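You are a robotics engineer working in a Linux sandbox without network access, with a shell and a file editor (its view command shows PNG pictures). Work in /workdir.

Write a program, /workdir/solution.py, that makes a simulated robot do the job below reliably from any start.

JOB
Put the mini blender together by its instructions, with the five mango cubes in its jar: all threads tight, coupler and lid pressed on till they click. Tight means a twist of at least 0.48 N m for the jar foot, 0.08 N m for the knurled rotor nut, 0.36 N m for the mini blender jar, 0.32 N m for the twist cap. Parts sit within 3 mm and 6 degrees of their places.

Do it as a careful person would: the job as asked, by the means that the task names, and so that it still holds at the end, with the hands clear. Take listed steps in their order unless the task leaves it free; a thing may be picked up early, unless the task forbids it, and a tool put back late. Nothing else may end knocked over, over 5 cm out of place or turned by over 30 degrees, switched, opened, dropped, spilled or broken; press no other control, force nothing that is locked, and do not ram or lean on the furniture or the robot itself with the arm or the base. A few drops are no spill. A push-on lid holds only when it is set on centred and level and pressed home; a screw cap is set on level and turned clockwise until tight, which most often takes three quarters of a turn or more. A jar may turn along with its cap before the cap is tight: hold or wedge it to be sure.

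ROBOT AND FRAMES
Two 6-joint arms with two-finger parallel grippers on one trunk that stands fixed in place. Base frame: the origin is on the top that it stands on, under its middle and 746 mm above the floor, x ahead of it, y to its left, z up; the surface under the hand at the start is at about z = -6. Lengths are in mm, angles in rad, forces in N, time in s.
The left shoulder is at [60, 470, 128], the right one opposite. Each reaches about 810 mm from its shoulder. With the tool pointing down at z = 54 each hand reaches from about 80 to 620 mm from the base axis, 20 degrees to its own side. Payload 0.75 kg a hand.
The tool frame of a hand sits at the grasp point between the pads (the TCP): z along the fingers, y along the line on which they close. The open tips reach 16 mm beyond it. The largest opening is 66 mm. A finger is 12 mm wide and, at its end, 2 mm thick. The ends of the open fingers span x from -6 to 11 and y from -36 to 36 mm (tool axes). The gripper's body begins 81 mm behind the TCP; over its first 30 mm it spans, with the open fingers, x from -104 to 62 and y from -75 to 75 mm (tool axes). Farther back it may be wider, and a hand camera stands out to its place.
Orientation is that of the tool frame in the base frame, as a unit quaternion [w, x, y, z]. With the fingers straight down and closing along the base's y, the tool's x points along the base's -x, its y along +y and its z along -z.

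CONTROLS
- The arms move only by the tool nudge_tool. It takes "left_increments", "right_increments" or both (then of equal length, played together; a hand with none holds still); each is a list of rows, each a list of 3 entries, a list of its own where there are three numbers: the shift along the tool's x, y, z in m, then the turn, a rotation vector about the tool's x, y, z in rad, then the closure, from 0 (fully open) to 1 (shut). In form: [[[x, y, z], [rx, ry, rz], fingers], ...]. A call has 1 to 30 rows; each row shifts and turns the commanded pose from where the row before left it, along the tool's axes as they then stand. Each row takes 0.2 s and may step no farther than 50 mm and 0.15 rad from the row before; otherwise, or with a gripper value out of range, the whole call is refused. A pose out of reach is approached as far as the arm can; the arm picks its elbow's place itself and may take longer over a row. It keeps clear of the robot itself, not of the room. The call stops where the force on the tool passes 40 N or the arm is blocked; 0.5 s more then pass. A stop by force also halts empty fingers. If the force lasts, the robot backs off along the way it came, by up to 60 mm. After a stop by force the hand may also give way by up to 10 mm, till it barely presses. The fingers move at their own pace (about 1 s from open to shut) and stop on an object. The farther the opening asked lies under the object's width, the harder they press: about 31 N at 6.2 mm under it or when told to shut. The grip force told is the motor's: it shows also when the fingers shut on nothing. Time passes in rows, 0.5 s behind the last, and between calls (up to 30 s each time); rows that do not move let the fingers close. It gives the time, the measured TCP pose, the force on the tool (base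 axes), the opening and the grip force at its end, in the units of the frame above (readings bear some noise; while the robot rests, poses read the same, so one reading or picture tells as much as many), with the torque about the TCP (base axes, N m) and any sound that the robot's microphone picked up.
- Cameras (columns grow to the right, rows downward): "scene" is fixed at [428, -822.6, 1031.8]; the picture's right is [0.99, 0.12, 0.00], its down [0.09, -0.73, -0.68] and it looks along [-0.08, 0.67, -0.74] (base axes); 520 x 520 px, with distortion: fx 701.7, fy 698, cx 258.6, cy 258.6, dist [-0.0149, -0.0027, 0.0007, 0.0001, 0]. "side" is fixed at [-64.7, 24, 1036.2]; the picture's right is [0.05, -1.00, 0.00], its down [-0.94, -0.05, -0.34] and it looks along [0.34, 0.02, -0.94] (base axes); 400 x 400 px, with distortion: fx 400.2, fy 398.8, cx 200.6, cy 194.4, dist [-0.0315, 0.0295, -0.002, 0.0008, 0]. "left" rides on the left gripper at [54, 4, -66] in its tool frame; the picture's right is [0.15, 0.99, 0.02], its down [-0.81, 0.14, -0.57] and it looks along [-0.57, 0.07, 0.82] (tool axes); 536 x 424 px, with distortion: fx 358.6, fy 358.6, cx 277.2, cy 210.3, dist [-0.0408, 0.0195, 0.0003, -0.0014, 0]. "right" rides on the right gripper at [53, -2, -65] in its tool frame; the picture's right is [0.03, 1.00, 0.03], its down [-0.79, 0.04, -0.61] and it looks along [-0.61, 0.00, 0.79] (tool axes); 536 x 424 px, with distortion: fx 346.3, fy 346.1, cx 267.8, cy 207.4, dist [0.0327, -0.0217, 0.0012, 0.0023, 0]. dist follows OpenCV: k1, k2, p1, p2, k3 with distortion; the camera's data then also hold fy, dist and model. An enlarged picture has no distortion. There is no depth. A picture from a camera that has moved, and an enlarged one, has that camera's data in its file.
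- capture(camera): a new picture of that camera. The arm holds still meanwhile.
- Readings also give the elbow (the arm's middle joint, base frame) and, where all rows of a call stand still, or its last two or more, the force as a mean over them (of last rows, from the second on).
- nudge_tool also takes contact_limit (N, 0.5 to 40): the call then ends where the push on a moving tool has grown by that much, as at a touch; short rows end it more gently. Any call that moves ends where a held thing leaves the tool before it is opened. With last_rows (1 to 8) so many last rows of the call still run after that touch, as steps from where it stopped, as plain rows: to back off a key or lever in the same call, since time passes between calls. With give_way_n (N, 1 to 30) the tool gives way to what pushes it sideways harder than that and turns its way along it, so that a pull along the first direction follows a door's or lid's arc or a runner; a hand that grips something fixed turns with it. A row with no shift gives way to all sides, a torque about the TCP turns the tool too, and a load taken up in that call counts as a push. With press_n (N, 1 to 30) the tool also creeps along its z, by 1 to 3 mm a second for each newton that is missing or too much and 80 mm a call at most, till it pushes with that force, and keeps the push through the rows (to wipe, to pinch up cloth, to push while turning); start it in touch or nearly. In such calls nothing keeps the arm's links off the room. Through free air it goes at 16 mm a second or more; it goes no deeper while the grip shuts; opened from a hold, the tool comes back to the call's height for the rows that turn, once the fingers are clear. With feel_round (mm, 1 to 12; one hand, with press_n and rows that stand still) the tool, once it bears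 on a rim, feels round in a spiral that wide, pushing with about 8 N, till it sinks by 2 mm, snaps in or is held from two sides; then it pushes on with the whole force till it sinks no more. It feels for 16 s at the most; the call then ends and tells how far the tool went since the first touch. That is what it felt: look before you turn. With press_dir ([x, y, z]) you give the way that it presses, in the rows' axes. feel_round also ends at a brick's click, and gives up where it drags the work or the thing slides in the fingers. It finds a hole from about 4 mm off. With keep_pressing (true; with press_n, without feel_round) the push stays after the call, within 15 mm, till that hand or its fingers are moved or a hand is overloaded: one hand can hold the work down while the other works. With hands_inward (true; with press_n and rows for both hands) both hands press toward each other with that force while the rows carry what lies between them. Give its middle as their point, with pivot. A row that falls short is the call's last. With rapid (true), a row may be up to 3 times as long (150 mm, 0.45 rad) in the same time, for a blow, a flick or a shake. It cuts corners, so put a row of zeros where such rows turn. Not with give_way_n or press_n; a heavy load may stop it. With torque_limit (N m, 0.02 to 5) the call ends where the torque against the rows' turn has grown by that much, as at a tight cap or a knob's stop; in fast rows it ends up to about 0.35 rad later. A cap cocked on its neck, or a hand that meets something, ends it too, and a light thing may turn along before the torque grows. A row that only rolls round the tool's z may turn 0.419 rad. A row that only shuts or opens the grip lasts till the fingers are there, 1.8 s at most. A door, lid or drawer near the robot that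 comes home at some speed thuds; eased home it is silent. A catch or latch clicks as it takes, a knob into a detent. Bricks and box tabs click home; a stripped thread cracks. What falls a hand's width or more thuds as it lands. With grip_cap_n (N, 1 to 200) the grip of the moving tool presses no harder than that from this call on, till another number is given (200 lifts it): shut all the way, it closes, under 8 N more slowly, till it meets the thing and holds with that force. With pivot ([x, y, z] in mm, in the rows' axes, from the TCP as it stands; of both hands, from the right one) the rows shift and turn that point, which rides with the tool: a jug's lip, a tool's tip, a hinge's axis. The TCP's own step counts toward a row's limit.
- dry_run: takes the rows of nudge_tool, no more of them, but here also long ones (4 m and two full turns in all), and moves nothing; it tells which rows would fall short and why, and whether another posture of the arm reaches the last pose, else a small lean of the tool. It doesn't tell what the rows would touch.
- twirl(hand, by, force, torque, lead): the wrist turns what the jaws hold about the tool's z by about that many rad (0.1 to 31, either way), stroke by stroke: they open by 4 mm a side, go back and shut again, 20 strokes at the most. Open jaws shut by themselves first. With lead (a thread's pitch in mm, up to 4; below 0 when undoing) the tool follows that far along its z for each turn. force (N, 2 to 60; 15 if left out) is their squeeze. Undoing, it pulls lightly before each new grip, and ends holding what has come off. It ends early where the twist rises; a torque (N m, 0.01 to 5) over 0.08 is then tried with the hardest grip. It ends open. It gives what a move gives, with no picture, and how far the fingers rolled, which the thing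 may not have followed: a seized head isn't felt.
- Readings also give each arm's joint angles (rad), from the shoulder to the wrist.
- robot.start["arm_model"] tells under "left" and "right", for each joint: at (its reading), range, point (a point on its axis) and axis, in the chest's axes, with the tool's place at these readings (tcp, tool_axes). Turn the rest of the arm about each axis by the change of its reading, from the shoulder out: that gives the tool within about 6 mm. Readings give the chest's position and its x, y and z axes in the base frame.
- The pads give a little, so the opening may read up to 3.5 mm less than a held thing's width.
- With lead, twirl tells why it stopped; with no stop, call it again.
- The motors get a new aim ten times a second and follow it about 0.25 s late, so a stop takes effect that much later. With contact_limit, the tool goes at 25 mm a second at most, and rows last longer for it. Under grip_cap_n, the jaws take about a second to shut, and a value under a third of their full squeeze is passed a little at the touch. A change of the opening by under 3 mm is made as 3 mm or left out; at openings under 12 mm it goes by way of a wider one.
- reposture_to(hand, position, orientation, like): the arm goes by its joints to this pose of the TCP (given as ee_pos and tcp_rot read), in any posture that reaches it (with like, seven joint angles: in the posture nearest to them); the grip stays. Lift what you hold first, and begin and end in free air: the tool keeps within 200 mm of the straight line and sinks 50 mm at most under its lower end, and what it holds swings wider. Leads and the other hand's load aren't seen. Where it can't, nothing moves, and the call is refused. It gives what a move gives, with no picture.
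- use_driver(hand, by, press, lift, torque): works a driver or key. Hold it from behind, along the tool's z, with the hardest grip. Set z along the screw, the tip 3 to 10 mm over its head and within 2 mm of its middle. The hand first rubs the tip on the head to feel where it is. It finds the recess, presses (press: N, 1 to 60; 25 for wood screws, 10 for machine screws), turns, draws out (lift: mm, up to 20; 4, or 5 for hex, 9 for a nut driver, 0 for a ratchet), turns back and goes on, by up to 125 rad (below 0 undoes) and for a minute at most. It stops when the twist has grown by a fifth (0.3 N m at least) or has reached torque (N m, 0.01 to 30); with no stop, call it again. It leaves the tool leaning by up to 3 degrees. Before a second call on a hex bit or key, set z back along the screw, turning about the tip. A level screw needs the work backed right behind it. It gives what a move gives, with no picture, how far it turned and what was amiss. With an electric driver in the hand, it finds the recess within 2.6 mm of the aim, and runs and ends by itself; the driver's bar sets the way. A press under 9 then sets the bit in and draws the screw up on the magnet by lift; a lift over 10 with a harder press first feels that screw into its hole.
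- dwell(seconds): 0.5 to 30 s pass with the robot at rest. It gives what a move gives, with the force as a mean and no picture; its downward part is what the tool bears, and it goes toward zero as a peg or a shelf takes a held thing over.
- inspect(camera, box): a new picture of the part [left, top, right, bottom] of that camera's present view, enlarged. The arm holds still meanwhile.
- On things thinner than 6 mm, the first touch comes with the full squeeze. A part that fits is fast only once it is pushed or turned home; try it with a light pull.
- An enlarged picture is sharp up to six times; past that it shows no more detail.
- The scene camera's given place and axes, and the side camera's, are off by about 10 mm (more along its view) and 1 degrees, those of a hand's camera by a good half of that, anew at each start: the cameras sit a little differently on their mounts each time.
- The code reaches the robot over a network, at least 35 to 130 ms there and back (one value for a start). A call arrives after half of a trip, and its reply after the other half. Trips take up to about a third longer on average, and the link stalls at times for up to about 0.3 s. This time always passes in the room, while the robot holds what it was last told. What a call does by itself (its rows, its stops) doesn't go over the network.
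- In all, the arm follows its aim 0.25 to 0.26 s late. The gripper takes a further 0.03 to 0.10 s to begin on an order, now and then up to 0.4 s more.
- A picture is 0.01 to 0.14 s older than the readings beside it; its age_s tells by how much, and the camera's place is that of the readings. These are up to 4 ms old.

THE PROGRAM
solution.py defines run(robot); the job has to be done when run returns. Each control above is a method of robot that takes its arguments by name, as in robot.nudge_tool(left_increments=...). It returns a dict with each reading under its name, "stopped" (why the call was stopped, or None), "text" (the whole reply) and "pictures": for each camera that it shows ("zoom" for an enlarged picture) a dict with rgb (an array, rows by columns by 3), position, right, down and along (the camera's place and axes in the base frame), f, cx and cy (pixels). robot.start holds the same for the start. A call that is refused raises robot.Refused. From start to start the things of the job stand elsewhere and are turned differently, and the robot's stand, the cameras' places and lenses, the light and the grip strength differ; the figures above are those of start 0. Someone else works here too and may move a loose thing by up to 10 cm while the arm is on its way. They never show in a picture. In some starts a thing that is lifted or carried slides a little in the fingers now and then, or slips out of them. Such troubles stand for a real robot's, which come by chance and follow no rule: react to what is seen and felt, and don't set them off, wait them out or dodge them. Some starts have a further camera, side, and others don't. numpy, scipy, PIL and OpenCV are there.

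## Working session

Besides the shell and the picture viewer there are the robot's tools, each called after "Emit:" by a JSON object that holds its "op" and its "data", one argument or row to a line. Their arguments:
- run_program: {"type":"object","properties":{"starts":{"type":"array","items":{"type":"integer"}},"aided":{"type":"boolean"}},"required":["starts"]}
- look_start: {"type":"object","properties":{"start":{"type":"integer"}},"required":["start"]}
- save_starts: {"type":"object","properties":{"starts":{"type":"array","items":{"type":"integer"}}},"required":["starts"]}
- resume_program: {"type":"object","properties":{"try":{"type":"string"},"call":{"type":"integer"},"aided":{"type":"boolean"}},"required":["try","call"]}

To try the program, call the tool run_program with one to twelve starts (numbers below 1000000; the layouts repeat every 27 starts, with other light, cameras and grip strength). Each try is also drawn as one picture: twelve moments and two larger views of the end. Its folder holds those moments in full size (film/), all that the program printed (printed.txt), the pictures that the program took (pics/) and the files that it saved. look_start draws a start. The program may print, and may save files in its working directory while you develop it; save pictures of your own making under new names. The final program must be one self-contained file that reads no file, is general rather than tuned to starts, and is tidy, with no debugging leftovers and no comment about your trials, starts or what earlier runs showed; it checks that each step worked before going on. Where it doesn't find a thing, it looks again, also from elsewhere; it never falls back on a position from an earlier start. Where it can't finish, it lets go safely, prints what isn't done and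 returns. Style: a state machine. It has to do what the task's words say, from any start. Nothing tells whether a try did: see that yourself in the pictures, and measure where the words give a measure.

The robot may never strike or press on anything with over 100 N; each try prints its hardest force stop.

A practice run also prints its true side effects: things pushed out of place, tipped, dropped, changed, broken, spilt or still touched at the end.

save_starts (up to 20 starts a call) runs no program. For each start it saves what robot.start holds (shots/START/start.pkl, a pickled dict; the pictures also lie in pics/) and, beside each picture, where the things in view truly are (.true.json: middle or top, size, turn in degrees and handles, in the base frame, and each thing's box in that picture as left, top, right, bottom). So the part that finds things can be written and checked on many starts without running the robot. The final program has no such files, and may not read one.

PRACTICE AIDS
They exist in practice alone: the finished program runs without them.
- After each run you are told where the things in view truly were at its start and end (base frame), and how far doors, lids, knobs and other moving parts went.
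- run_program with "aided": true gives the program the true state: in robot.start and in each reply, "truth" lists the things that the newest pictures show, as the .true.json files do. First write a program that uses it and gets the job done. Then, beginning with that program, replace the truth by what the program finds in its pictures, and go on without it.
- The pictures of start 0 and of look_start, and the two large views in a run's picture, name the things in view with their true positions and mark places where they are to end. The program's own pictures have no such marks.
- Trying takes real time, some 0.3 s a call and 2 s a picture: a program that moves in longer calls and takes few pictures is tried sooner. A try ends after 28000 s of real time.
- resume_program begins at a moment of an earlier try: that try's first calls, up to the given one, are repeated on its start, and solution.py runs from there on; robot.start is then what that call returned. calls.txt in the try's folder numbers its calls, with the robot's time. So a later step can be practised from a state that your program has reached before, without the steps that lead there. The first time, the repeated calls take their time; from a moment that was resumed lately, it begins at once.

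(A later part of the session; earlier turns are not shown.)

```bash
cd /workdir; sed -n 420,500p src/p80_job.py; cat src/p70_plans.py; cat src/p50_room.py
```

```text
                self.find_seat(self.room.other[self.arm])
                return self.put_back if self.troubles % 4 == 0 else self.delivery
            self.thing.frame = self.held().frame
            self.lost_cubes += self.part is CUBE
        self.let_go()
        on_blender = self.thing and apart(self.thing.place, self.room.base.place) < BASE.girth
        return self.review if on_blender and self.part is not CUBE else self.find

    def review(self):
        """See whether the part, which no hand holds, is on its seat."""
        room, part = self.room, self.part
        room.set_in, self.thing.frame = self.thing, room.seat(part)
        room.park(self.arm)
        self.find_seat(room.other[self.arm])
        self.thing.frame = room.seat(part)
        is_there = any(self.finder.locate(self.arm, self.thing, tilt) for tilt in (LEVEL, ASLANT))
        offset = (self.thing.frame - room.seat(part))[:3, 3] + part.girth * tilt_of(self.thing.frame) * UP
        if is_there and np.hypot(*offset[:2]) < 5 and offset[2] < part.rests + 5:
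            return self.check if self.fastening == self.check else self.regrip
        room.set_in = None
        if part is RING:
            return self.brush_in
        room.loose += [self.thing] * is_there
        return self.pick if is_there else self.find

    def brush_in(self):
        """If the ring has come to lie on the foot's rim, push it in with the tips of the shut fingers."""
        room, arm = self.room, self.arm
        camera, shape, stack = room.cameras[arm], RING.shape.sized(room.scale), room.stack_shape(RING)
        seat = camera.look_for(stack, room.seat(RING), 10).frame
        cocked = [seat @ spin(k * np.pi / 4) @ pose(rot(-0.22 * Y_AXIS), (4, 0, 9)) for k in range(8)]
        found = match(camera.look(apply(seat, shape.points), 15, [(stack, seat)]), shape, cocked, 8, 0.1)
        #D log('cocked', round(found.support, 2), found.place - seat[:3, 3], np.degrees(found.frame[:2, 2]), truly(RING))
        if found.support < shape.enough or found.place[2] < seat[2, 3] + 4:
            return self.find
        out, way = heading(bearing(found.place - seat[:3, 3])), apart(found.place, seat[:3, 3]) + 7
        tip = apply(seat, (RING.girth * room.scale + 1 + way) * out + RING.entry * room.scale * UP)
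        lean = rot(-0.3 * heading(bearing(tip - arm.shoulder) + np.pi / 2))
        tool = max((tool_at(tip, lean @ tool_axes(bearing(out) + side * np.pi / 2)) for side in (1, -1)), key=arm.leeway)
        arm.jaws = 0
        room.travel(arm, raised(tool, 35))
        for height in (3.5, 2):
            arm.move(raised(tool, height), 6)
            arm.settle(raised(tool, height), 1, 0.8)
            arm.move(shift(*-way * out) @ raised(tool, height), 3)
        arm.move(raised(tool, 35), 8)
        return self.review

    def put_back(self):
        """Set the carried part down where it was taken."""
        tool = self.thing.frame @ inverse(self.in_hand)
        self.room.travel(self.arm, raised(tool, 30))
        self.arm.settle(raised(tool, 20), 1.5, 3, 0.03)
        self.arm.move(tool, 5)
        self.let_go()
        self.room.loose.append(self.thing)
        self.troubles += 1
        return self.find

    def finish(self):
        """Put down what is still held, take the hands away and tell what is left."""
        try:
            if self.carried:
                self.put_back()
            self.let_go()
            for arm in self.room.arms:
                self.room.park(arm)
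        except Trouble as trouble:
            print(f"The hands could not be taken away: {trouble}")
        print("Not done: " + ", ".join(part.name for part in self.to_do) if self.to_do else "The blender is together.")


def run(robot):
    job = Job(robot)
    job.work(job.calibrate)
# ---------------------------------------------------------------- choosing grips

LEANS = sorted(np.arange(-10, 11) / 10, key=lambda lean: abs(lean - 0.01))
MEETING = (270, 0, 550)                     # where both hands reach, pointing at each other
NOTCH = np.pi / 36                          # the step by which turns are planned


class Hold:
    """One arm's grip on a part, at a lean and a turn about the part."""

    def __init__(self, arm, part, grip, lean, scale):
        self.arm, self.part, self.grip, self.lean = arm, part, grip, lean
        self.tool, self.opening = grip.hold(lean, scale)                # the tool's pose on the part
        self.loose, self.turns = grip.loosened(self.opening), grip in part.turning
        self.way = ((part.height - grip.tip) * scale + 20) / np.cos(lean)      # back along the fingers, to be clear

    @property
    def skin(self):
        return np.vstack([finger.skin for finger in fingers(self.loose)])

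    def about(self, angle):
        hold = copy(self)
        hold.tool = spin(angle) @ self.tool
        return hold

    def is_shut_on_part(self):
        if self.grip.inside:
            return self.opening - 9 < self.arm.opening < min(self.opening + 9, OPENING - 0.7)
        return max(self.opening - 4.5, self.opening / 3) < self.arm.opening < self.opening + 3


class Planner:
    """Chooses holds that the arms reach and that have room."""

    def __init__(self, room):
        self.room = room
        self.body = np.vstack([block.skin for block in HAND_BODY])
        self.tried = []                     # the tool's poses with which loose things were to be taken

    def holds(self, part, grips, arms):
        """The ways to hold a part, the most upright first."""
        holds = [Hold(arm, part, grip, lean, self.room.scale) for lean in LEANS for grip in grips for arm in arms
                 if grip.leans[0] <= lean <= grip.leans[1]]
        return [hold for hold in holds if hold.loose > 12]

    def leeways(self, hold, frame, rise=0.0):
        """The arm's leeway for each notch of a hold's turn about a part on the blender; 0 where it is not possible."""
        obstacles, leeways = Obstacles(self.room.bodies()), np.zeros(72)
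        for k in range(72):
            tool = frame @ spin(k * NOTCH) @ hold.tool
            tools = tool, raised(tool, rise), backed(tool, hold.way)
            leeway = min(map(hold.arm.leeway, tools))
            if leeway > 0 and all(obstacles.gap(tool, self.body) > 8 for tool in tools):
                leeways[k] = leeway
        return leeways

    @staticmethod
    def strokes(leeways):
        """For each notch, how many notches on clockwise are possible."""
        return np.array([np.argmin(np.roll(leeways > 0, -k - 1)[::-1]) for k in range(72)])

    def stroke(self, arm, centre, most, step=NOTCH):
        """The tool's poses on a clockwise turn from where it is, as far as it can go."""
        start, tools = arm.true_pose(arm.aim), []
        things, other_hand, skin = Obstacles(self.room.bodies()), Obstacles(self.room.other[arm].bodies()), arm.skin
        for angle in np.arange(step, most, step):
            tool = turned(start, centre, angle)
            if arm.leeway(tool) < -0.03 or things.gap(tool, self.body) < 5 or other_hand.gap(tool, skin) < -3:
                break
            tools.append(tool)
        return tools

    @staticmethod
    def merit(hold, notches, turn, leeway=1.0):
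        """Room to turn and reach to spare count for a hold; leaning counts against it."""
        return (min(notches * NOTCH, turn * hold.turns + 0.4) + 1.5 * min(leeway - 0.42, 0)
                - 1.5 * abs(hold.lean) - hold.grip.drawback)

    def likeness(self, tool):
        """How much (up to 1) the fingers would stand as in an earlier try, where a tray's rim may have been."""
        return max([(tool[:3, 1] @ other[:3, 1]) ** 2 * np.exp(-apart(tool[:3, 3], other[:3, 3]) / 30)
                    for other in self.tried], default=0)

    def for_picking(self, thing):
        """The best hold for taking a loose thing up and bringing it to its seat."""
        room, part, best = self.room, thing.part, (-np.inf, None)
        around, below = Obstacles(room.bodies(but=thing)), Obstacles(room.bodies() + [room.floor])
        for hold in self.holds(part, part.grips, room.arms):
            blind = 1 - room.cameras[hold.arm].covers(drum(0.7 * part.girth, 0, 0), hold.tool)
            drawback = 2 * blind + 2 * (hold.arm is not room.nearer_arm(thing.place))
            if self.merit(hold, 72, part.turn) - drawback < best[0] or apart(hold.arm.shoulder, thing.place) > 720:
                continue
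            leeways = self.leeways(hold, room.seat(part), part.entry + 4) if part.entry else np.ones(1)
            notches = self.strokes(leeways).max() if part.entry else 72
            for option in [hold.about(np.radians(yaw)) for yaw in hold.grip.yaws if notches]:
                tool = thing.frame @ option.tool
                tools = tool, backed(tool, hold.way), raised(tool, 30)
                leeway = min(map(hold.arm.leeway, tools))
                if leeway > 0:
                    gap = min(min(around.gap(tool, hold.skin), below.gap(tool, self.body) - 8) for tool in tools)
                    merit = self.merit(hold, notches, part.turn, leeways.max()) - drawback
                    merit += 0.5 * min(leeway - 0.5, 0) + 0.15 * min(gap - 9, 0) - 3 * self.likeness(tool)
                    best = max(best, (merit, option), key=lambda item: item[0]) if gap > -3 else best
        if not best[1]:
            raise Trouble("no hand gets at it")
        #D log('plan', part.name, best[1].arm.name, 'lean', best[1].lean, 'merit', round(best[0], 2))
        self.tried.append(thing.frame @ best[1].tool)
        return best[1]

    def for_handing_over(self, part, giver, in_hand):
        """The tool's pose with which a hand holds a part out, top first, and the other hand's hold on it."""
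        taker, seat = self.room.other[giver], self.room.seat(part)
        holding = Obstacles([(block, inverse(in_hand)) for block, _ in giver.bodies()])
        across = pose(swing(UP, unit(taker.shoulder - giver.shoulder)), MEETING)
        frames = [across @ pose(rot(slant)) @ spin(k * np.pi / 6) for slant in grid(0.4, 0.2) for k in range(12)]
        for hold in self.holds(part, part.grips, [taker]):
            hold = max((hold.about(np.radians(yaw)) for yaw in hold.grip.yaws),
                       key=lambda option: holding.gap(option.tool, option.skin))
            leeways = [min(giver.leeway(frame @ inverse(in_hand)), taker.leeway(frame @ hold.tool),
                           taker.leeway(backed(frame @ hold.tool, hold.way))) for frame in frames]
            if max(leeways) > 0 and self.leeways(hold, seat, part.entry + 4).max() > 0.2:
                #D log('plan hand over', hold.lean, round(max(leeways), 2), holding.gap(hold.tool, hold.skin))
                return frames[np.argmax(leeways)] @ inverse(in_hand), hold
        raise Trouble("the other hand does not get at it")

    def for_placing(self, hold):
        """The turn with which a held part is best set on its seat, if the arm reaches that at all.

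        It leaves room to screw, and the part in the other hand's view."""
        part, seat = hold.part, self.room.seat(hold.part)
        leeways = self.leeways(hold, seat, part.entry + 4)
        notches, sight = self.strokes(leeways), unit((self.room.other[hold.arm].frame - seat)[:2, 3])

        def merit(k):
            hiding = abs((seat @ spin(k * NOTCH) @ hold.tool)[:2, 1] @ sight)
            return self.merit(hold, notches[k] if hold.turns else 72, part.turn, leeways[k]) - 18 / part.girth * hiding

        return spin(max(np.flatnonzero(leeways), key=merit) * NOTCH) if leeways.any() else None

    def for_turning(self, part, frame, turn):
        """The best hold for turning a part on the blender by an angle."""
        itself, options = Obstacles([(part.body, np.eye(4))]), []
        for hold in self.holds(part, part.turning, self.room.arms):
            notches = self.strokes(self.leeways(hold, frame))
            options += [(self.merit(hold, notches[yaw // 5], turn), hold, yaw) for yaw in hold.grip.yaws
                        if notches[yaw // 5] > 2 and itself.gap(spin(np.radians(yaw)) @ hold.tool, self.body) > 3]
        for _, hold, yaw in sorted(options, key=lambda option: -option[0]):
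            hold = hold.about(np.radians(yaw))
            tools = [frame @ spin(-k * NOTCH) @ hold.tool for k in range(-1, 4)]
            if not part.held_under or self.for_steadying(hold, tools, len(tools)):
                #D log('plan turn', part.name, hold.arm.name, 'lean', hold.lean, 'grip', hold.grip.width, 'merit', _)
                return hold
        raise Trouble("no hand gets at it")

    def for_steadying(self, turner, tools, at_least=1):
        """The other hand's hold on the part under the one being turned, if it has one.

        It is clear of as many of the turning hand's poses as it can be."""
        room, part, options = self.room, turner.part.held_under, [(-np.inf, None)]
        seat = room.seat(part)
        turning = [Obstacles([(block, tool) for block in HAND_BODY + fingers(turner.loose)]) for tool in tools]
        for lean in (-0.9, -1.1, -1.3):
            hold = Hold(room.other[turner.arm], part, part.grips[0], lean, room.scale)
            skin = np.vstack([self.body] + [finger.skin for finger in fingers(hold.opening)])
            for k in np.flatnonzero(self.leeways(hold, seat)):
                option = hold.about(k * NOTCH)
                gaps = np.minimum.accumulate([hand.gap(seat @ option.tool, skin) for hand in turning])
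                if np.sum(gaps > 0) >= at_least:
                    options.append((np.clip(gaps, -1, 8).sum() + hold.arm.leeway(seat @ option.tool) + lean, option))
        return max(options, key=lambda option: option[0])[1]

    def for_filling(self, arm, opening):
        """The hold that reaches farthest into the jar with the fingers opened so far."""
        seat = self.room.seat(JAR)
        options = [hold.about(bearing(seat[:3, 3] - arm.shoulder)) for hold in self.holds(JAR, MOUTH, [arm])
                   if hold.opening > opening + 8]
        for hold in sorted(options, key=lambda hold: hold.grip.tip):
            if min(arm.leeway(backed(seat @ hold.tool, way)) for way in (0, hold.way + 15)) > 0:
                return hold
        raise Trouble("the jar is out of reach")


# ---------------------------------------------------------------- the room and the ways through it

TRUNK = Block(drum(70, 0, 1100, 12) - 20 * X_AXIS)
TURRET = Block(drum(65, 0, 200, 12))
SIDES = [Block(cuboid((-500, side * 585, 0), (1000, side * 900, 900))) for side in (1, -1)]
TRAYS = Block(cuboid((-500, -900, -100), (1000, 900, 14)))
UNSEEN = Block(cuboid((-500, -900, -100), (1000, 900, 135)))
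LEAFLET = Block([(x, y, z) for x, z in ((180, 90), (310, 270), (600, 270), (600, 90)) for y in (-330, 200)])
WORKSPACE = Block(np.vstack([drum(60, 0, 1, 12), drum(140, 70, 360, 12)]))      # of a hand that works on a seat


class Obstacles:
    """Convex bodies at their poses."""

    def __init__(self, bodies):
        faces = [block.faces @ inverse(frame) for block, frame in bodies]
        self.faces = np.vstack(faces)
        self.firsts = np.cumsum([0] + [len(some) for some in faces[:-1]])

    def gap(self, frame, points):
        """About how far some points, given in a frame, keep from all of them."""
        faces = self.faces @ frame
        return np.maximum.reduceat(faces[:, :3] @ points.T + faces[:, 3:], self.firsts).min()


class Thing:
    """A part and the pose in which it was last seen."""

    def __init__(self, part, frame, score=1.0):
        self.part, self.frame = part, frame
        self.score = score                  # above 0 where it surely is that part

    @property
    def place(self):
        return self.frame[:3, 3]


class Room:
    """The arms, the things around them, and moves that keep clear of these."""

    def __init__(self, link):
        self.arms = [Arm(link, name) for name in HANDS]
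        self.other = dict(zip(self.arms, self.arms[::-1]))
        self.cameras = {arm: Camera(arm, self.other[arm]) for arm in self.arms}
        self.survey = Survey(self.arms)
        self.fixtures = [(block, np.eye(4)) for block in SIDES + [TRUNK]]
        self.fixtures += [(TURRET, shift(*arm.shoulder[:2])) for arm in self.arms]
        self.floor = UNSEEN, np.eye(4)
        self.table = 0.0
        self.base = None
        self.built = []                     # the parts that are together, from the base up
        self.loose = []
        self.set_in = None                  # a thing that is on its seat, but not yet done

    @property
    def scale(self):
        return self.survey.scale

    def nearer_arm(self, point):
        return min(self.arms, key=lambda arm: apart(arm.shoulder, point))

    def seat(self, part):
        return raised(self.base.frame, part.seat * self.scale)

    def stack_shape(self, seated):
        """The round edges of what is built, from its topmost carrier up, about the seat of a part."""
        def lifted(shapes, kind):
            return [(r0, z0 + rise, r1, z1 + rise, *rest)
                    for shape, rise in shapes for r0, z0, r1, z1, *rest in getattr(shape, kind)]

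        shapes = [(part.built_in, part.seat - seated.seat) for part in self.built]
        shown = shapes[max(k for k, part in enumerate(self.built) if part.carries):]
        if self.set_in:
            shapes.append((self.set_in.part.shape, self.set_in.part.seat - seated.seat))
        rings = [(r, z + rise, look) for shape, rise in shown for r, z, look in shape.rings]
        return Shape(lifted(shapes, "walls"), rings, lifted(shown, "flanks"), enough=0.42, scale=self.scale)

    def bodies(self, but=None):
        """What stands on the table, but for one thing; the base stands for all that is built."""
        stack = [(part.swept, self.seat(part)) for part in self.built if but is not self.base]
        return self.fixtures + stack + [(thing.part.body, thing.frame) for thing in self.loose if thing is not but]

    def obstacles(self, arm, more=()):
        unfinished = [(self.set_in.part.swept, self.set_in.frame)] if self.set_in else []
        return Obstacles([*self.bodies(), *unfinished, self.floor, *self.other[arm].bodies(), *more])

    def travel(self, arm, goal):
        """Take the tool to a pose by the lowest way that keeps clear of everything."""
        obstacles, skin, start = self.obstacles(arm), arm.skin, arm.true_pose(arm.aim)
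        ways = []
        for detour, level in product(([], [self.parked(arm)]), range(0, 440, 40)):
            path = arm.route([raised(via, max(level - via[2, 3], 0)) for via in (start, *detour, goal)] + [goal])
            tools = np.array([arm.true_pose(joints) for joints in [arm.aim] + path])
            gaps = np.array([obstacles.gap(tool, skin) for tool in tools])
            wanted = [gaps[end] - 4 + 0.3 * np.linalg.norm((tools - tools[end])[:, :3, 3], axis=1) for end in (0, -1)]
            ways.append(((gaps - np.minimum(np.minimum(*wanted), 30)).min(), gaps, path))
            if ways[-1][0] > 0:
                break
        _, gaps, path = max(ways, key=lambda way: way[0])
        #D log('travel', arm.name, apply(goal, TIP), 'level', level, 'spare', round(_), 'gap', round(gaps.min()), len(path))
        if gaps.min() < min(gaps[0], max(gaps[-1], 0), 10) - 10:
            raise Trouble("there is no clear way")
        arm.go(path)
        arm.anchor()

    @staticmethod
    def parked(arm, roll=0.0):
        side = np.sign(arm.shoulder[1])
        return tool_at(arm.shoulder + [250, -70 * side, 170], tool_axes(roll - 0.3 * side))

    def park(self, arm, roll=0.0):
        self.travel(arm, self.parked(arm, roll))

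    def face(self, arm, point, distance, lean=0.0, roll=0.0, avoid=()):
        """Bring an arm's camera to look at a point, from as near to the stance asked as it can."""
        arm.jaws = OPENING
        camera, obstacles, skin = self.cameras[arm], self.obstacles(arm, avoid), arm.skin
        changes = product(np.arange(-1, 1.01, 0.1), np.arange(-1.2, 1.21, 0.4), np.arange(-1.2, 1.21, 0.3),
                          (0, 0.15, -0.15, 0.3, 0.6))
        for leaning, rolling, around, farther in sorted(changes, key=lambda c: np.abs(c) @ [1, 0.4, 0.6, 1.3]):
            azimuth = bearing(point - arm.shoulder) + around
            axes = rot(-(lean + leaning) * heading(azimuth + np.pi / 2)) @ tool_axes(azimuth + roll + rolling)
            sight = apply(camera.mount, distance * (1 + farther) * unit(np.array([0, -0.2, 1])))
            tool = pose(axes, point - axes @ sight)
            if arm.leeway(tool) > 0 and obstacles.gap(tool, skin) > 25:
                #D log('face', arm.name, point, distance, np.array([lean, roll]), np.array([leaning, rolling, around, farther]))
                self.travel(arm, tool)
                return camera
        raise Trouble("there is no place to look from")
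```

```bash
cd /workdir; cat src/p00_head.py; cat src/p30_arm.py
```

```text
"""Assemble the mini blender with two arms, guided by the hand cameras."""
from copy import copy
from functools import lru_cache
from itertools import product
from typing import NamedTuple

import cv2
import numpy as np
from scipy.linalg import block_diag
from scipy.spatial import ConvexHull
from scipy.spatial.transform import Rotation

HANDS = ("left", "right")
X_AXIS, Y_AXIS, UP = np.eye(3)


# ---------------------------------------------------------------- geometry (mm, rad)

def rot(vector):
    return Rotation.from_rotvec(np.asarray(vector, float)).as_matrix()


def rotvec(matrix):
    return Rotation.from_matrix(matrix).as_rotvec()


def unit(vector):
    return vector / (np.linalg.norm(vector, axis=-1, keepdims=True) + 1e-12)


def wrap(angle, period=2 * np.pi):
    return (angle + period / 2) % period - period / 2


def bearing(vector):
    return np.arctan2(vector[1], vector[0])


def heading(angle):
    return np.array([np.cos(angle), np.sin(angle), 0.0])


def pose(rotation=None, position=(0, 0, 0)):
    frame = np.eye(4)
    frame[:3, 3] = position
    if rotation is not None:
        frame[:3, :3] = rotation
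    return frame


def inverse(frame):
    return pose(frame[:3, :3].T, -frame[:3, :3].T @ frame[:3, 3])


def apply(frame, points):
    return np.asarray(points, float) @ frame[:3, :3].T + frame[:3, 3]


def shift(x=0.0, y=0.0, z=0.0):
    return pose(None, (x, y, z))


def spin(angle):
    return pose(rot(angle * UP))


def motion(twist):
    """The small motion with this shift and rotation vector."""
    return pose(rot(twist[3:]), twist[:3])


def twist_of(frame):
    return np.r_[frame[:3, 3], rotvec(frame[:3, :3])]


def swing(start, end):
    """The shortest rotation that takes one direction to another."""
    normal = np.cross(start, end)
    return rot(unit(normal) * np.arctan2(np.linalg.norm(normal), start @ end))


def turned(frame, centre, angle):
    """A pose turned clockwise about the upright axis through a point."""
    return shift(*centre) @ spin(-angle) @ shift(*-centre) @ frame


def raised(frame, height):
    return shift(z=height) @ frame


def apart(first, second):
    """The level distance between two points."""
    return np.hypot(first[0] - second[0], first[1] - second[1])


def ball(centre, radius):
    return centre + radius * np.vstack([np.eye(3), -np.eye(3)])


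def tilt_of(frame):
    return np.arccos(np.clip(frame[2, 2], -1, 1))


def upright(frame):
    return pose(swing(frame[:3, 2], UP) @ frame[:3, :3], frame[:3, 3])


def at_rest(frame):
    """The pose of a thing that lies on something: upright, unless it is clearly tilted."""
    return frame if tilt_of(frame) > 0.06 else upright(frame)


# ---------------------------------------------------------------- the arms

FLANGE = np.array([[0, 0, 1], [0, 1, 0], [-1, 0, 0]], float)        # tool axes on the last link
STIFFNESS = np.array([70, 235, 235, 70, 70, 9.5])                   # N m per rad
LOWEST = np.array([-2.3, -1.8, 0.3, -1.5, 0.2, -2.98])              # the joint angles that are used
HIGHEST = np.array([2.3, -0.1, 2.75, 1.5, 2.18, 2.98])
TRUST_IN_STRAIN = np.array([0, 0.5, 0.4, 0.3, 0.3, 0])
STILL = [0.0, 0.0, 0.0]


class Trouble(Exception):
    """A step did not go as it should."""


class Link:
    """The robot and its newest readings."""

    def __init__(self, robot):
        self.robot = robot
        self.readings = {key: value for key, value in robot.start.items() if key != "pictures"}
        self.heard = ""

    def call(self, control, **arguments):
        try:
            reply = getattr(self.robot, control)(**arguments)
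        except self.robot.Refused as refusal:
            raise Trouble(f"{control} was refused: {refusal}") from None
        self.readings.update({key: value for key, value in reply.items() if key != "pictures"})
        self.heard += " ".join(str(value) for key, value in reply.items() if "sound" in key or "heard" in key)
        return reply


class Arm:
    """One arm. Its joint angles are those that the motors report; poses are where the tool truly is."""

    def __init__(self, link, name):
        self.link, self.name = link, name
        model = link.readings["arm_model"][name]
        shoulder, elbow, wrist = np.array(model["point"])[[1, 3, 5]]
        self.shoulder = shoulder + link.readings["chest position"]
        self.lengths = np.linalg.norm([elbow - shoulder, wrist - elbow, model["tcp"] - wrist], axis=1)
        self.errors = np.zeros(9)           # of the six joints' zeros and of the shoulder's place
        self.aim = self.joints              # where the joints would come to rest in free air
        self.departure = self.joints        # where they stood before the last move
        self.side = np.zeros(6)             # the way each joint was last driven
        self.lead = np.zeros(6)             # how far the command lies beyond the aim, to push
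        self.jaws = OPENING                 # the opening asked for
        self.load = np.zeros((0, 3))        # points on the skin of what it carries
        self.ran_into_something = False

    def reading(self, what):
        return np.array(self.link.readings[f"{self.name}_{what}"], float)

    @property
    def read_pose(self):
        rotation = Rotation.from_quat(np.roll(self.reading("tcp_rot"), -1)).as_matrix()
        return pose(rotation, self.reading("ee_pos"))

    @property
    def joints(self):
        return self.backward(self.read_pose)

    @property
    def frame(self):
        return self.true_pose(self.joints)

    @property
    def opening(self):
        return float(self.reading("opening"))

    @property
    def skin(self):
        blocks = HAND_BODY + fingers(round(self.opening)) + fingers(round(self.jaws))
        return np.vstack([block.skin for block in blocks] + [self.load])

    def bodies(self):
        frame = self.frame
        return [(block, frame) for block in fingers(self.opening) + HAND_BODY]

    def links(self, joints):
        """The frame behind each joint."""
        frames, frame = [], shift(*self.shoulder)
        turns = rot(np.array([UP, Y_AXIS, Y_AXIS, X_AXIS, Y_AXIS, X_AXIS]) * joints[:, None])
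        for turn, length in zip(turns, (0, 0, self.lengths[0], self.lengths[1], 0, self.lengths[2])):
            frame = frame @ pose(turn, (length, 0, 0))
            frames.append(frame)
        return frames

    def forward(self, joints):
        return self.links(joints)[-1] @ pose(FLANGE)

    def backward(self, frame, least_elbow=0.0):
        """Joint angles for a pose, elbow up, or for the nearest pose with the elbow bent enough."""
        upper, fore, hand = self.lengths
        wrist = frame[:3, 3] - hand * frame[:3, 2] - self.shoulder
        elbow = np.arccos(np.clip((wrist @ wrist - upper ** 2 - fore ** 2) / (2 * upper * fore), -1, 1))
        elbow = max(elbow, least_elbow)
        pitch = -np.arctan2(wrist[2], np.hypot(*wrist[:2]))
        pitch -= np.arctan2(fore * np.sin(elbow), upper + fore * np.cos(elbow))
        rest = (rot(bearing(wrist) * UP) @ rot((pitch + elbow) * Y_AXIS)).T @ frame[:3, :3] @ FLANGE.T
        return np.array([bearing(wrist), pitch, elbow, np.arctan2(rest[1, 0], -rest[2, 0]),
                         np.arccos(np.clip(rest[0, 0], -1, 1)), np.arctan2(rest[0, 1], rest[0, 2])])

    def jacobian(self, joints, point):
        frames = self.links(joints)
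        axes = np.array([frame[:3, k] for frame, k in zip(frames, (2, 1, 1, 0, 1, 0))])
        return np.vstack([np.cross(axes, point - np.array(frames)[:, :3, 3]).T, axes.T])

    def true_pose(self, joints, errors=None):
        errors = self.errors if errors is None else errors
        return shift(*errors[6:]) @ self.forward(joints + errors[:6])

    def joints_for(self, frame):
        return np.clip(self.backward(shift(*-self.errors[6:]) @ frame, LOWEST[2]) - self.errors[:6], LOWEST, HIGHEST)

    def leeway(self, frame):
        """How far (rad) a pose keeps the joints from their ends and from awkward postures."""
        joints = self.joints_for(frame)
        elbow_out = np.cos(joints[1]) * np.sin(joints[0]) * np.sign(self.shoulder[1])
        return min(np.minimum(joints - LOWEST, HIGHEST - joints).min() - 0.07, 0.18 - elbow_out)

    @staticmethod
    def overhang(joints):
        """The lever (m) with which the arm weighs on its shoulder."""
        return abs(0.306 * np.cos(joints[1]) + 0.2 * np.cos(joints[1] + joints[2]))

    def slack(self, joints):
        """How far each joint sags, and how far its friction holds it back."""
        load = self.overhang(joints)
        return (np.array([0, 0.002 + 0.038 * load, 0.009, 0, 0, 0]),
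                np.array([0.002, 0.001 + 0.032 * load, 0.0065, 0.0028, 0.0028, 0.0028]))

    @property
    def command(self):
        sag, play = self.slack(self.aim)
        return self.forward(self.aim - sag + self.side * play + self.lead)

    @property
    def strain(self):
        """The way in which each motor is felt to pull against its joint's friction, from -1 to 1."""
        joints = self.joints
        rates, load = self.jacobian(joints, self.links(joints)[4][:3, 3]), self.overhang(joints)
        torques = np.r_[self.reading("wrist_force") @ rates[:3, :3] / 1000, self.reading("torque") @ rates[3:, 3:]]
        return np.clip(([0, 1.7 * load, 0.1, 0, 0, 0] - torques) / [0.2, 0.6 + 3.4 * load, 1, 0.08, 0.23, 0.03], -1, 1)

    def anchor(self):
        """After a move through free air, take the joints to be where the command puts them."""
        reckoned = np.clip(self.side + (self.aim - self.joints) / self.slack(self.aim)[1], -1.3, 1.3)
        self.aim, self.side = self.joints, reckoned + TRUST_IN_STRAIN * (self.strain - reckoned)

    def send(self, path, rest=1, eager=1000.0, press=0.0, at=STILL, twist=0.0, **options):
        """Drive to these joint angles one after the other, pressing down (N) at a point and twisting (N m) clockwise.

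        Returns why the arm stopped, if it did."""
        rows, closure, self.departure = [], float(1 - self.jaws / OPENING), self.joints
        for joints in path:
            way = joints - self.aim
            torques = [0, 0, -press / 1000, 0, 0, -twist] @ self.jacobian(joints + self.errors[:6], at)
            more = torques / STIFFNESS - self.lead
            rates = [self.jacobian(via, self.forward(via)[:3, 3]) @ (way + more)
                     for via in np.linspace(self.aim, joints, 3)]
            count = int((np.linalg.norm(np.reshape(rates, (-1, 2, 3)), axis=2) / [26, 0.1]).max()) + 1
            for _ in range(count):
                before, self.aim, self.lead = self.command, self.aim + way / count, self.lead + more / count
                self.side = np.clip(self.side + np.clip(eager * way, -1.3, 1.3),
                                    np.minimum(self.side, -1), np.maximum(self.side, 1))
                step = twist_of(inverse(before) @ self.command)
                rows.append([(step[:3] / 1000).tolist(), step[3:].tolist(), closure])
        rows += [[STILL, STILL, closure]] * rest
        for first in range(0, len(rows), 30):
            reply = self.link.call("nudge_tool", **{f"{self.name}_increments": rows[first:first + 30]}, **options)
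            if reply["stopped"]:
                self.aim, self.lead, self.side = self.joints, np.zeros(6), np.divide(*self.slack(self.joints))
                return reply["stopped"]
        return None

    def route(self, goals, step=26.0):
        """Joint angles along a way through some poses: straight where it is short, else round the shoulder."""
        path = [self.aim]
        for goal in goals:
            start, end = path[-1], self.joints_for(goal)
            begin, finish = self.true_pose(start)[:3, 3], self.true_pose(end)[:3, 3]
            count = int(max(np.linalg.norm(finish - begin) / step, np.abs(end - start).max() / 0.09) + 0.999)
            straight = [2] if apart(begin, finish) > 80 else [0, 1, 2]
            for share in np.arange(1, count + 1) / count:
                via = self.true_pose(start + share * (end - start))
                via[straight, 3] = (begin + share * (finish - begin))[straight]
                path.append(self.joints_for(via))
        return path[1:]

    def go(self, path, **options):
        """Drive along a way on which nothing should be met."""
        stopped = self.send(path, **options)
        self.ran_into_something = bool(stopped)
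        if stopped:
            raise Trouble(stopped)

    def move(self, goal, step=26.0):
        self.go(self.route([goal], step))

    def miss(self, goal):
        """The shift of the fingertips and the turn that would take the tool to a pose."""
        frame = self.frame
        return np.r_[apply(goal, TIP) - apply(frame, TIP), rotvec(goal[:3, :3] @ frame[:3, :3].T)]

    def settle(self, goal, across=0.6, height=1.5, turn=0.015, tries=10):
        """In free air, correct the tool's pose till it is within these bounds, reversing few joints."""
        bounds = np.array([across, across, height, turn, turn, turn])
        for _ in range(tries):
            self.anchor()
            miss = self.miss(goal) / bounds
            if max(np.hypot(*miss[:2]), abs(miss[2]), np.linalg.norm(miss[3:])) < 1:
                break
            if self.miss(goal)[2] < -3.5 and self.reading("wrist_force")[2] > 16:
                self.ran_into_something = True
                raise Trouble("the hand met something")
            rates = self.jacobian(self.aim, apply(goal, TIP)) / bounds[:, None]
            way = np.linalg.solve(rates, miss)
            moving = np.ones(6, bool)
            for joint in np.argsort(np.abs(way)):
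                fewer = moving & (np.arange(6) != joint)
                trial = np.linalg.lstsq(rates * fewer, miss, rcond=None)[0]
                if way[joint] * self.side[joint] < 0 and np.linalg.norm(rates @ trial - miss) < 0.6:
                    moving, way = fewer, trial
            self.go([self.aim + 0.4 * way, self.aim + 0.8 * way], rest=0)

    def relax(self):
        """Take the push off whatever the hand bears on, without moving."""
        self.send(np.linspace(self.aim, self.joints, 4)[1:], eager=0)

    def grip(self, opening, force=200):
        self.jaws = opening
        self.send([], rest=5, grip_cap_n=force)
```

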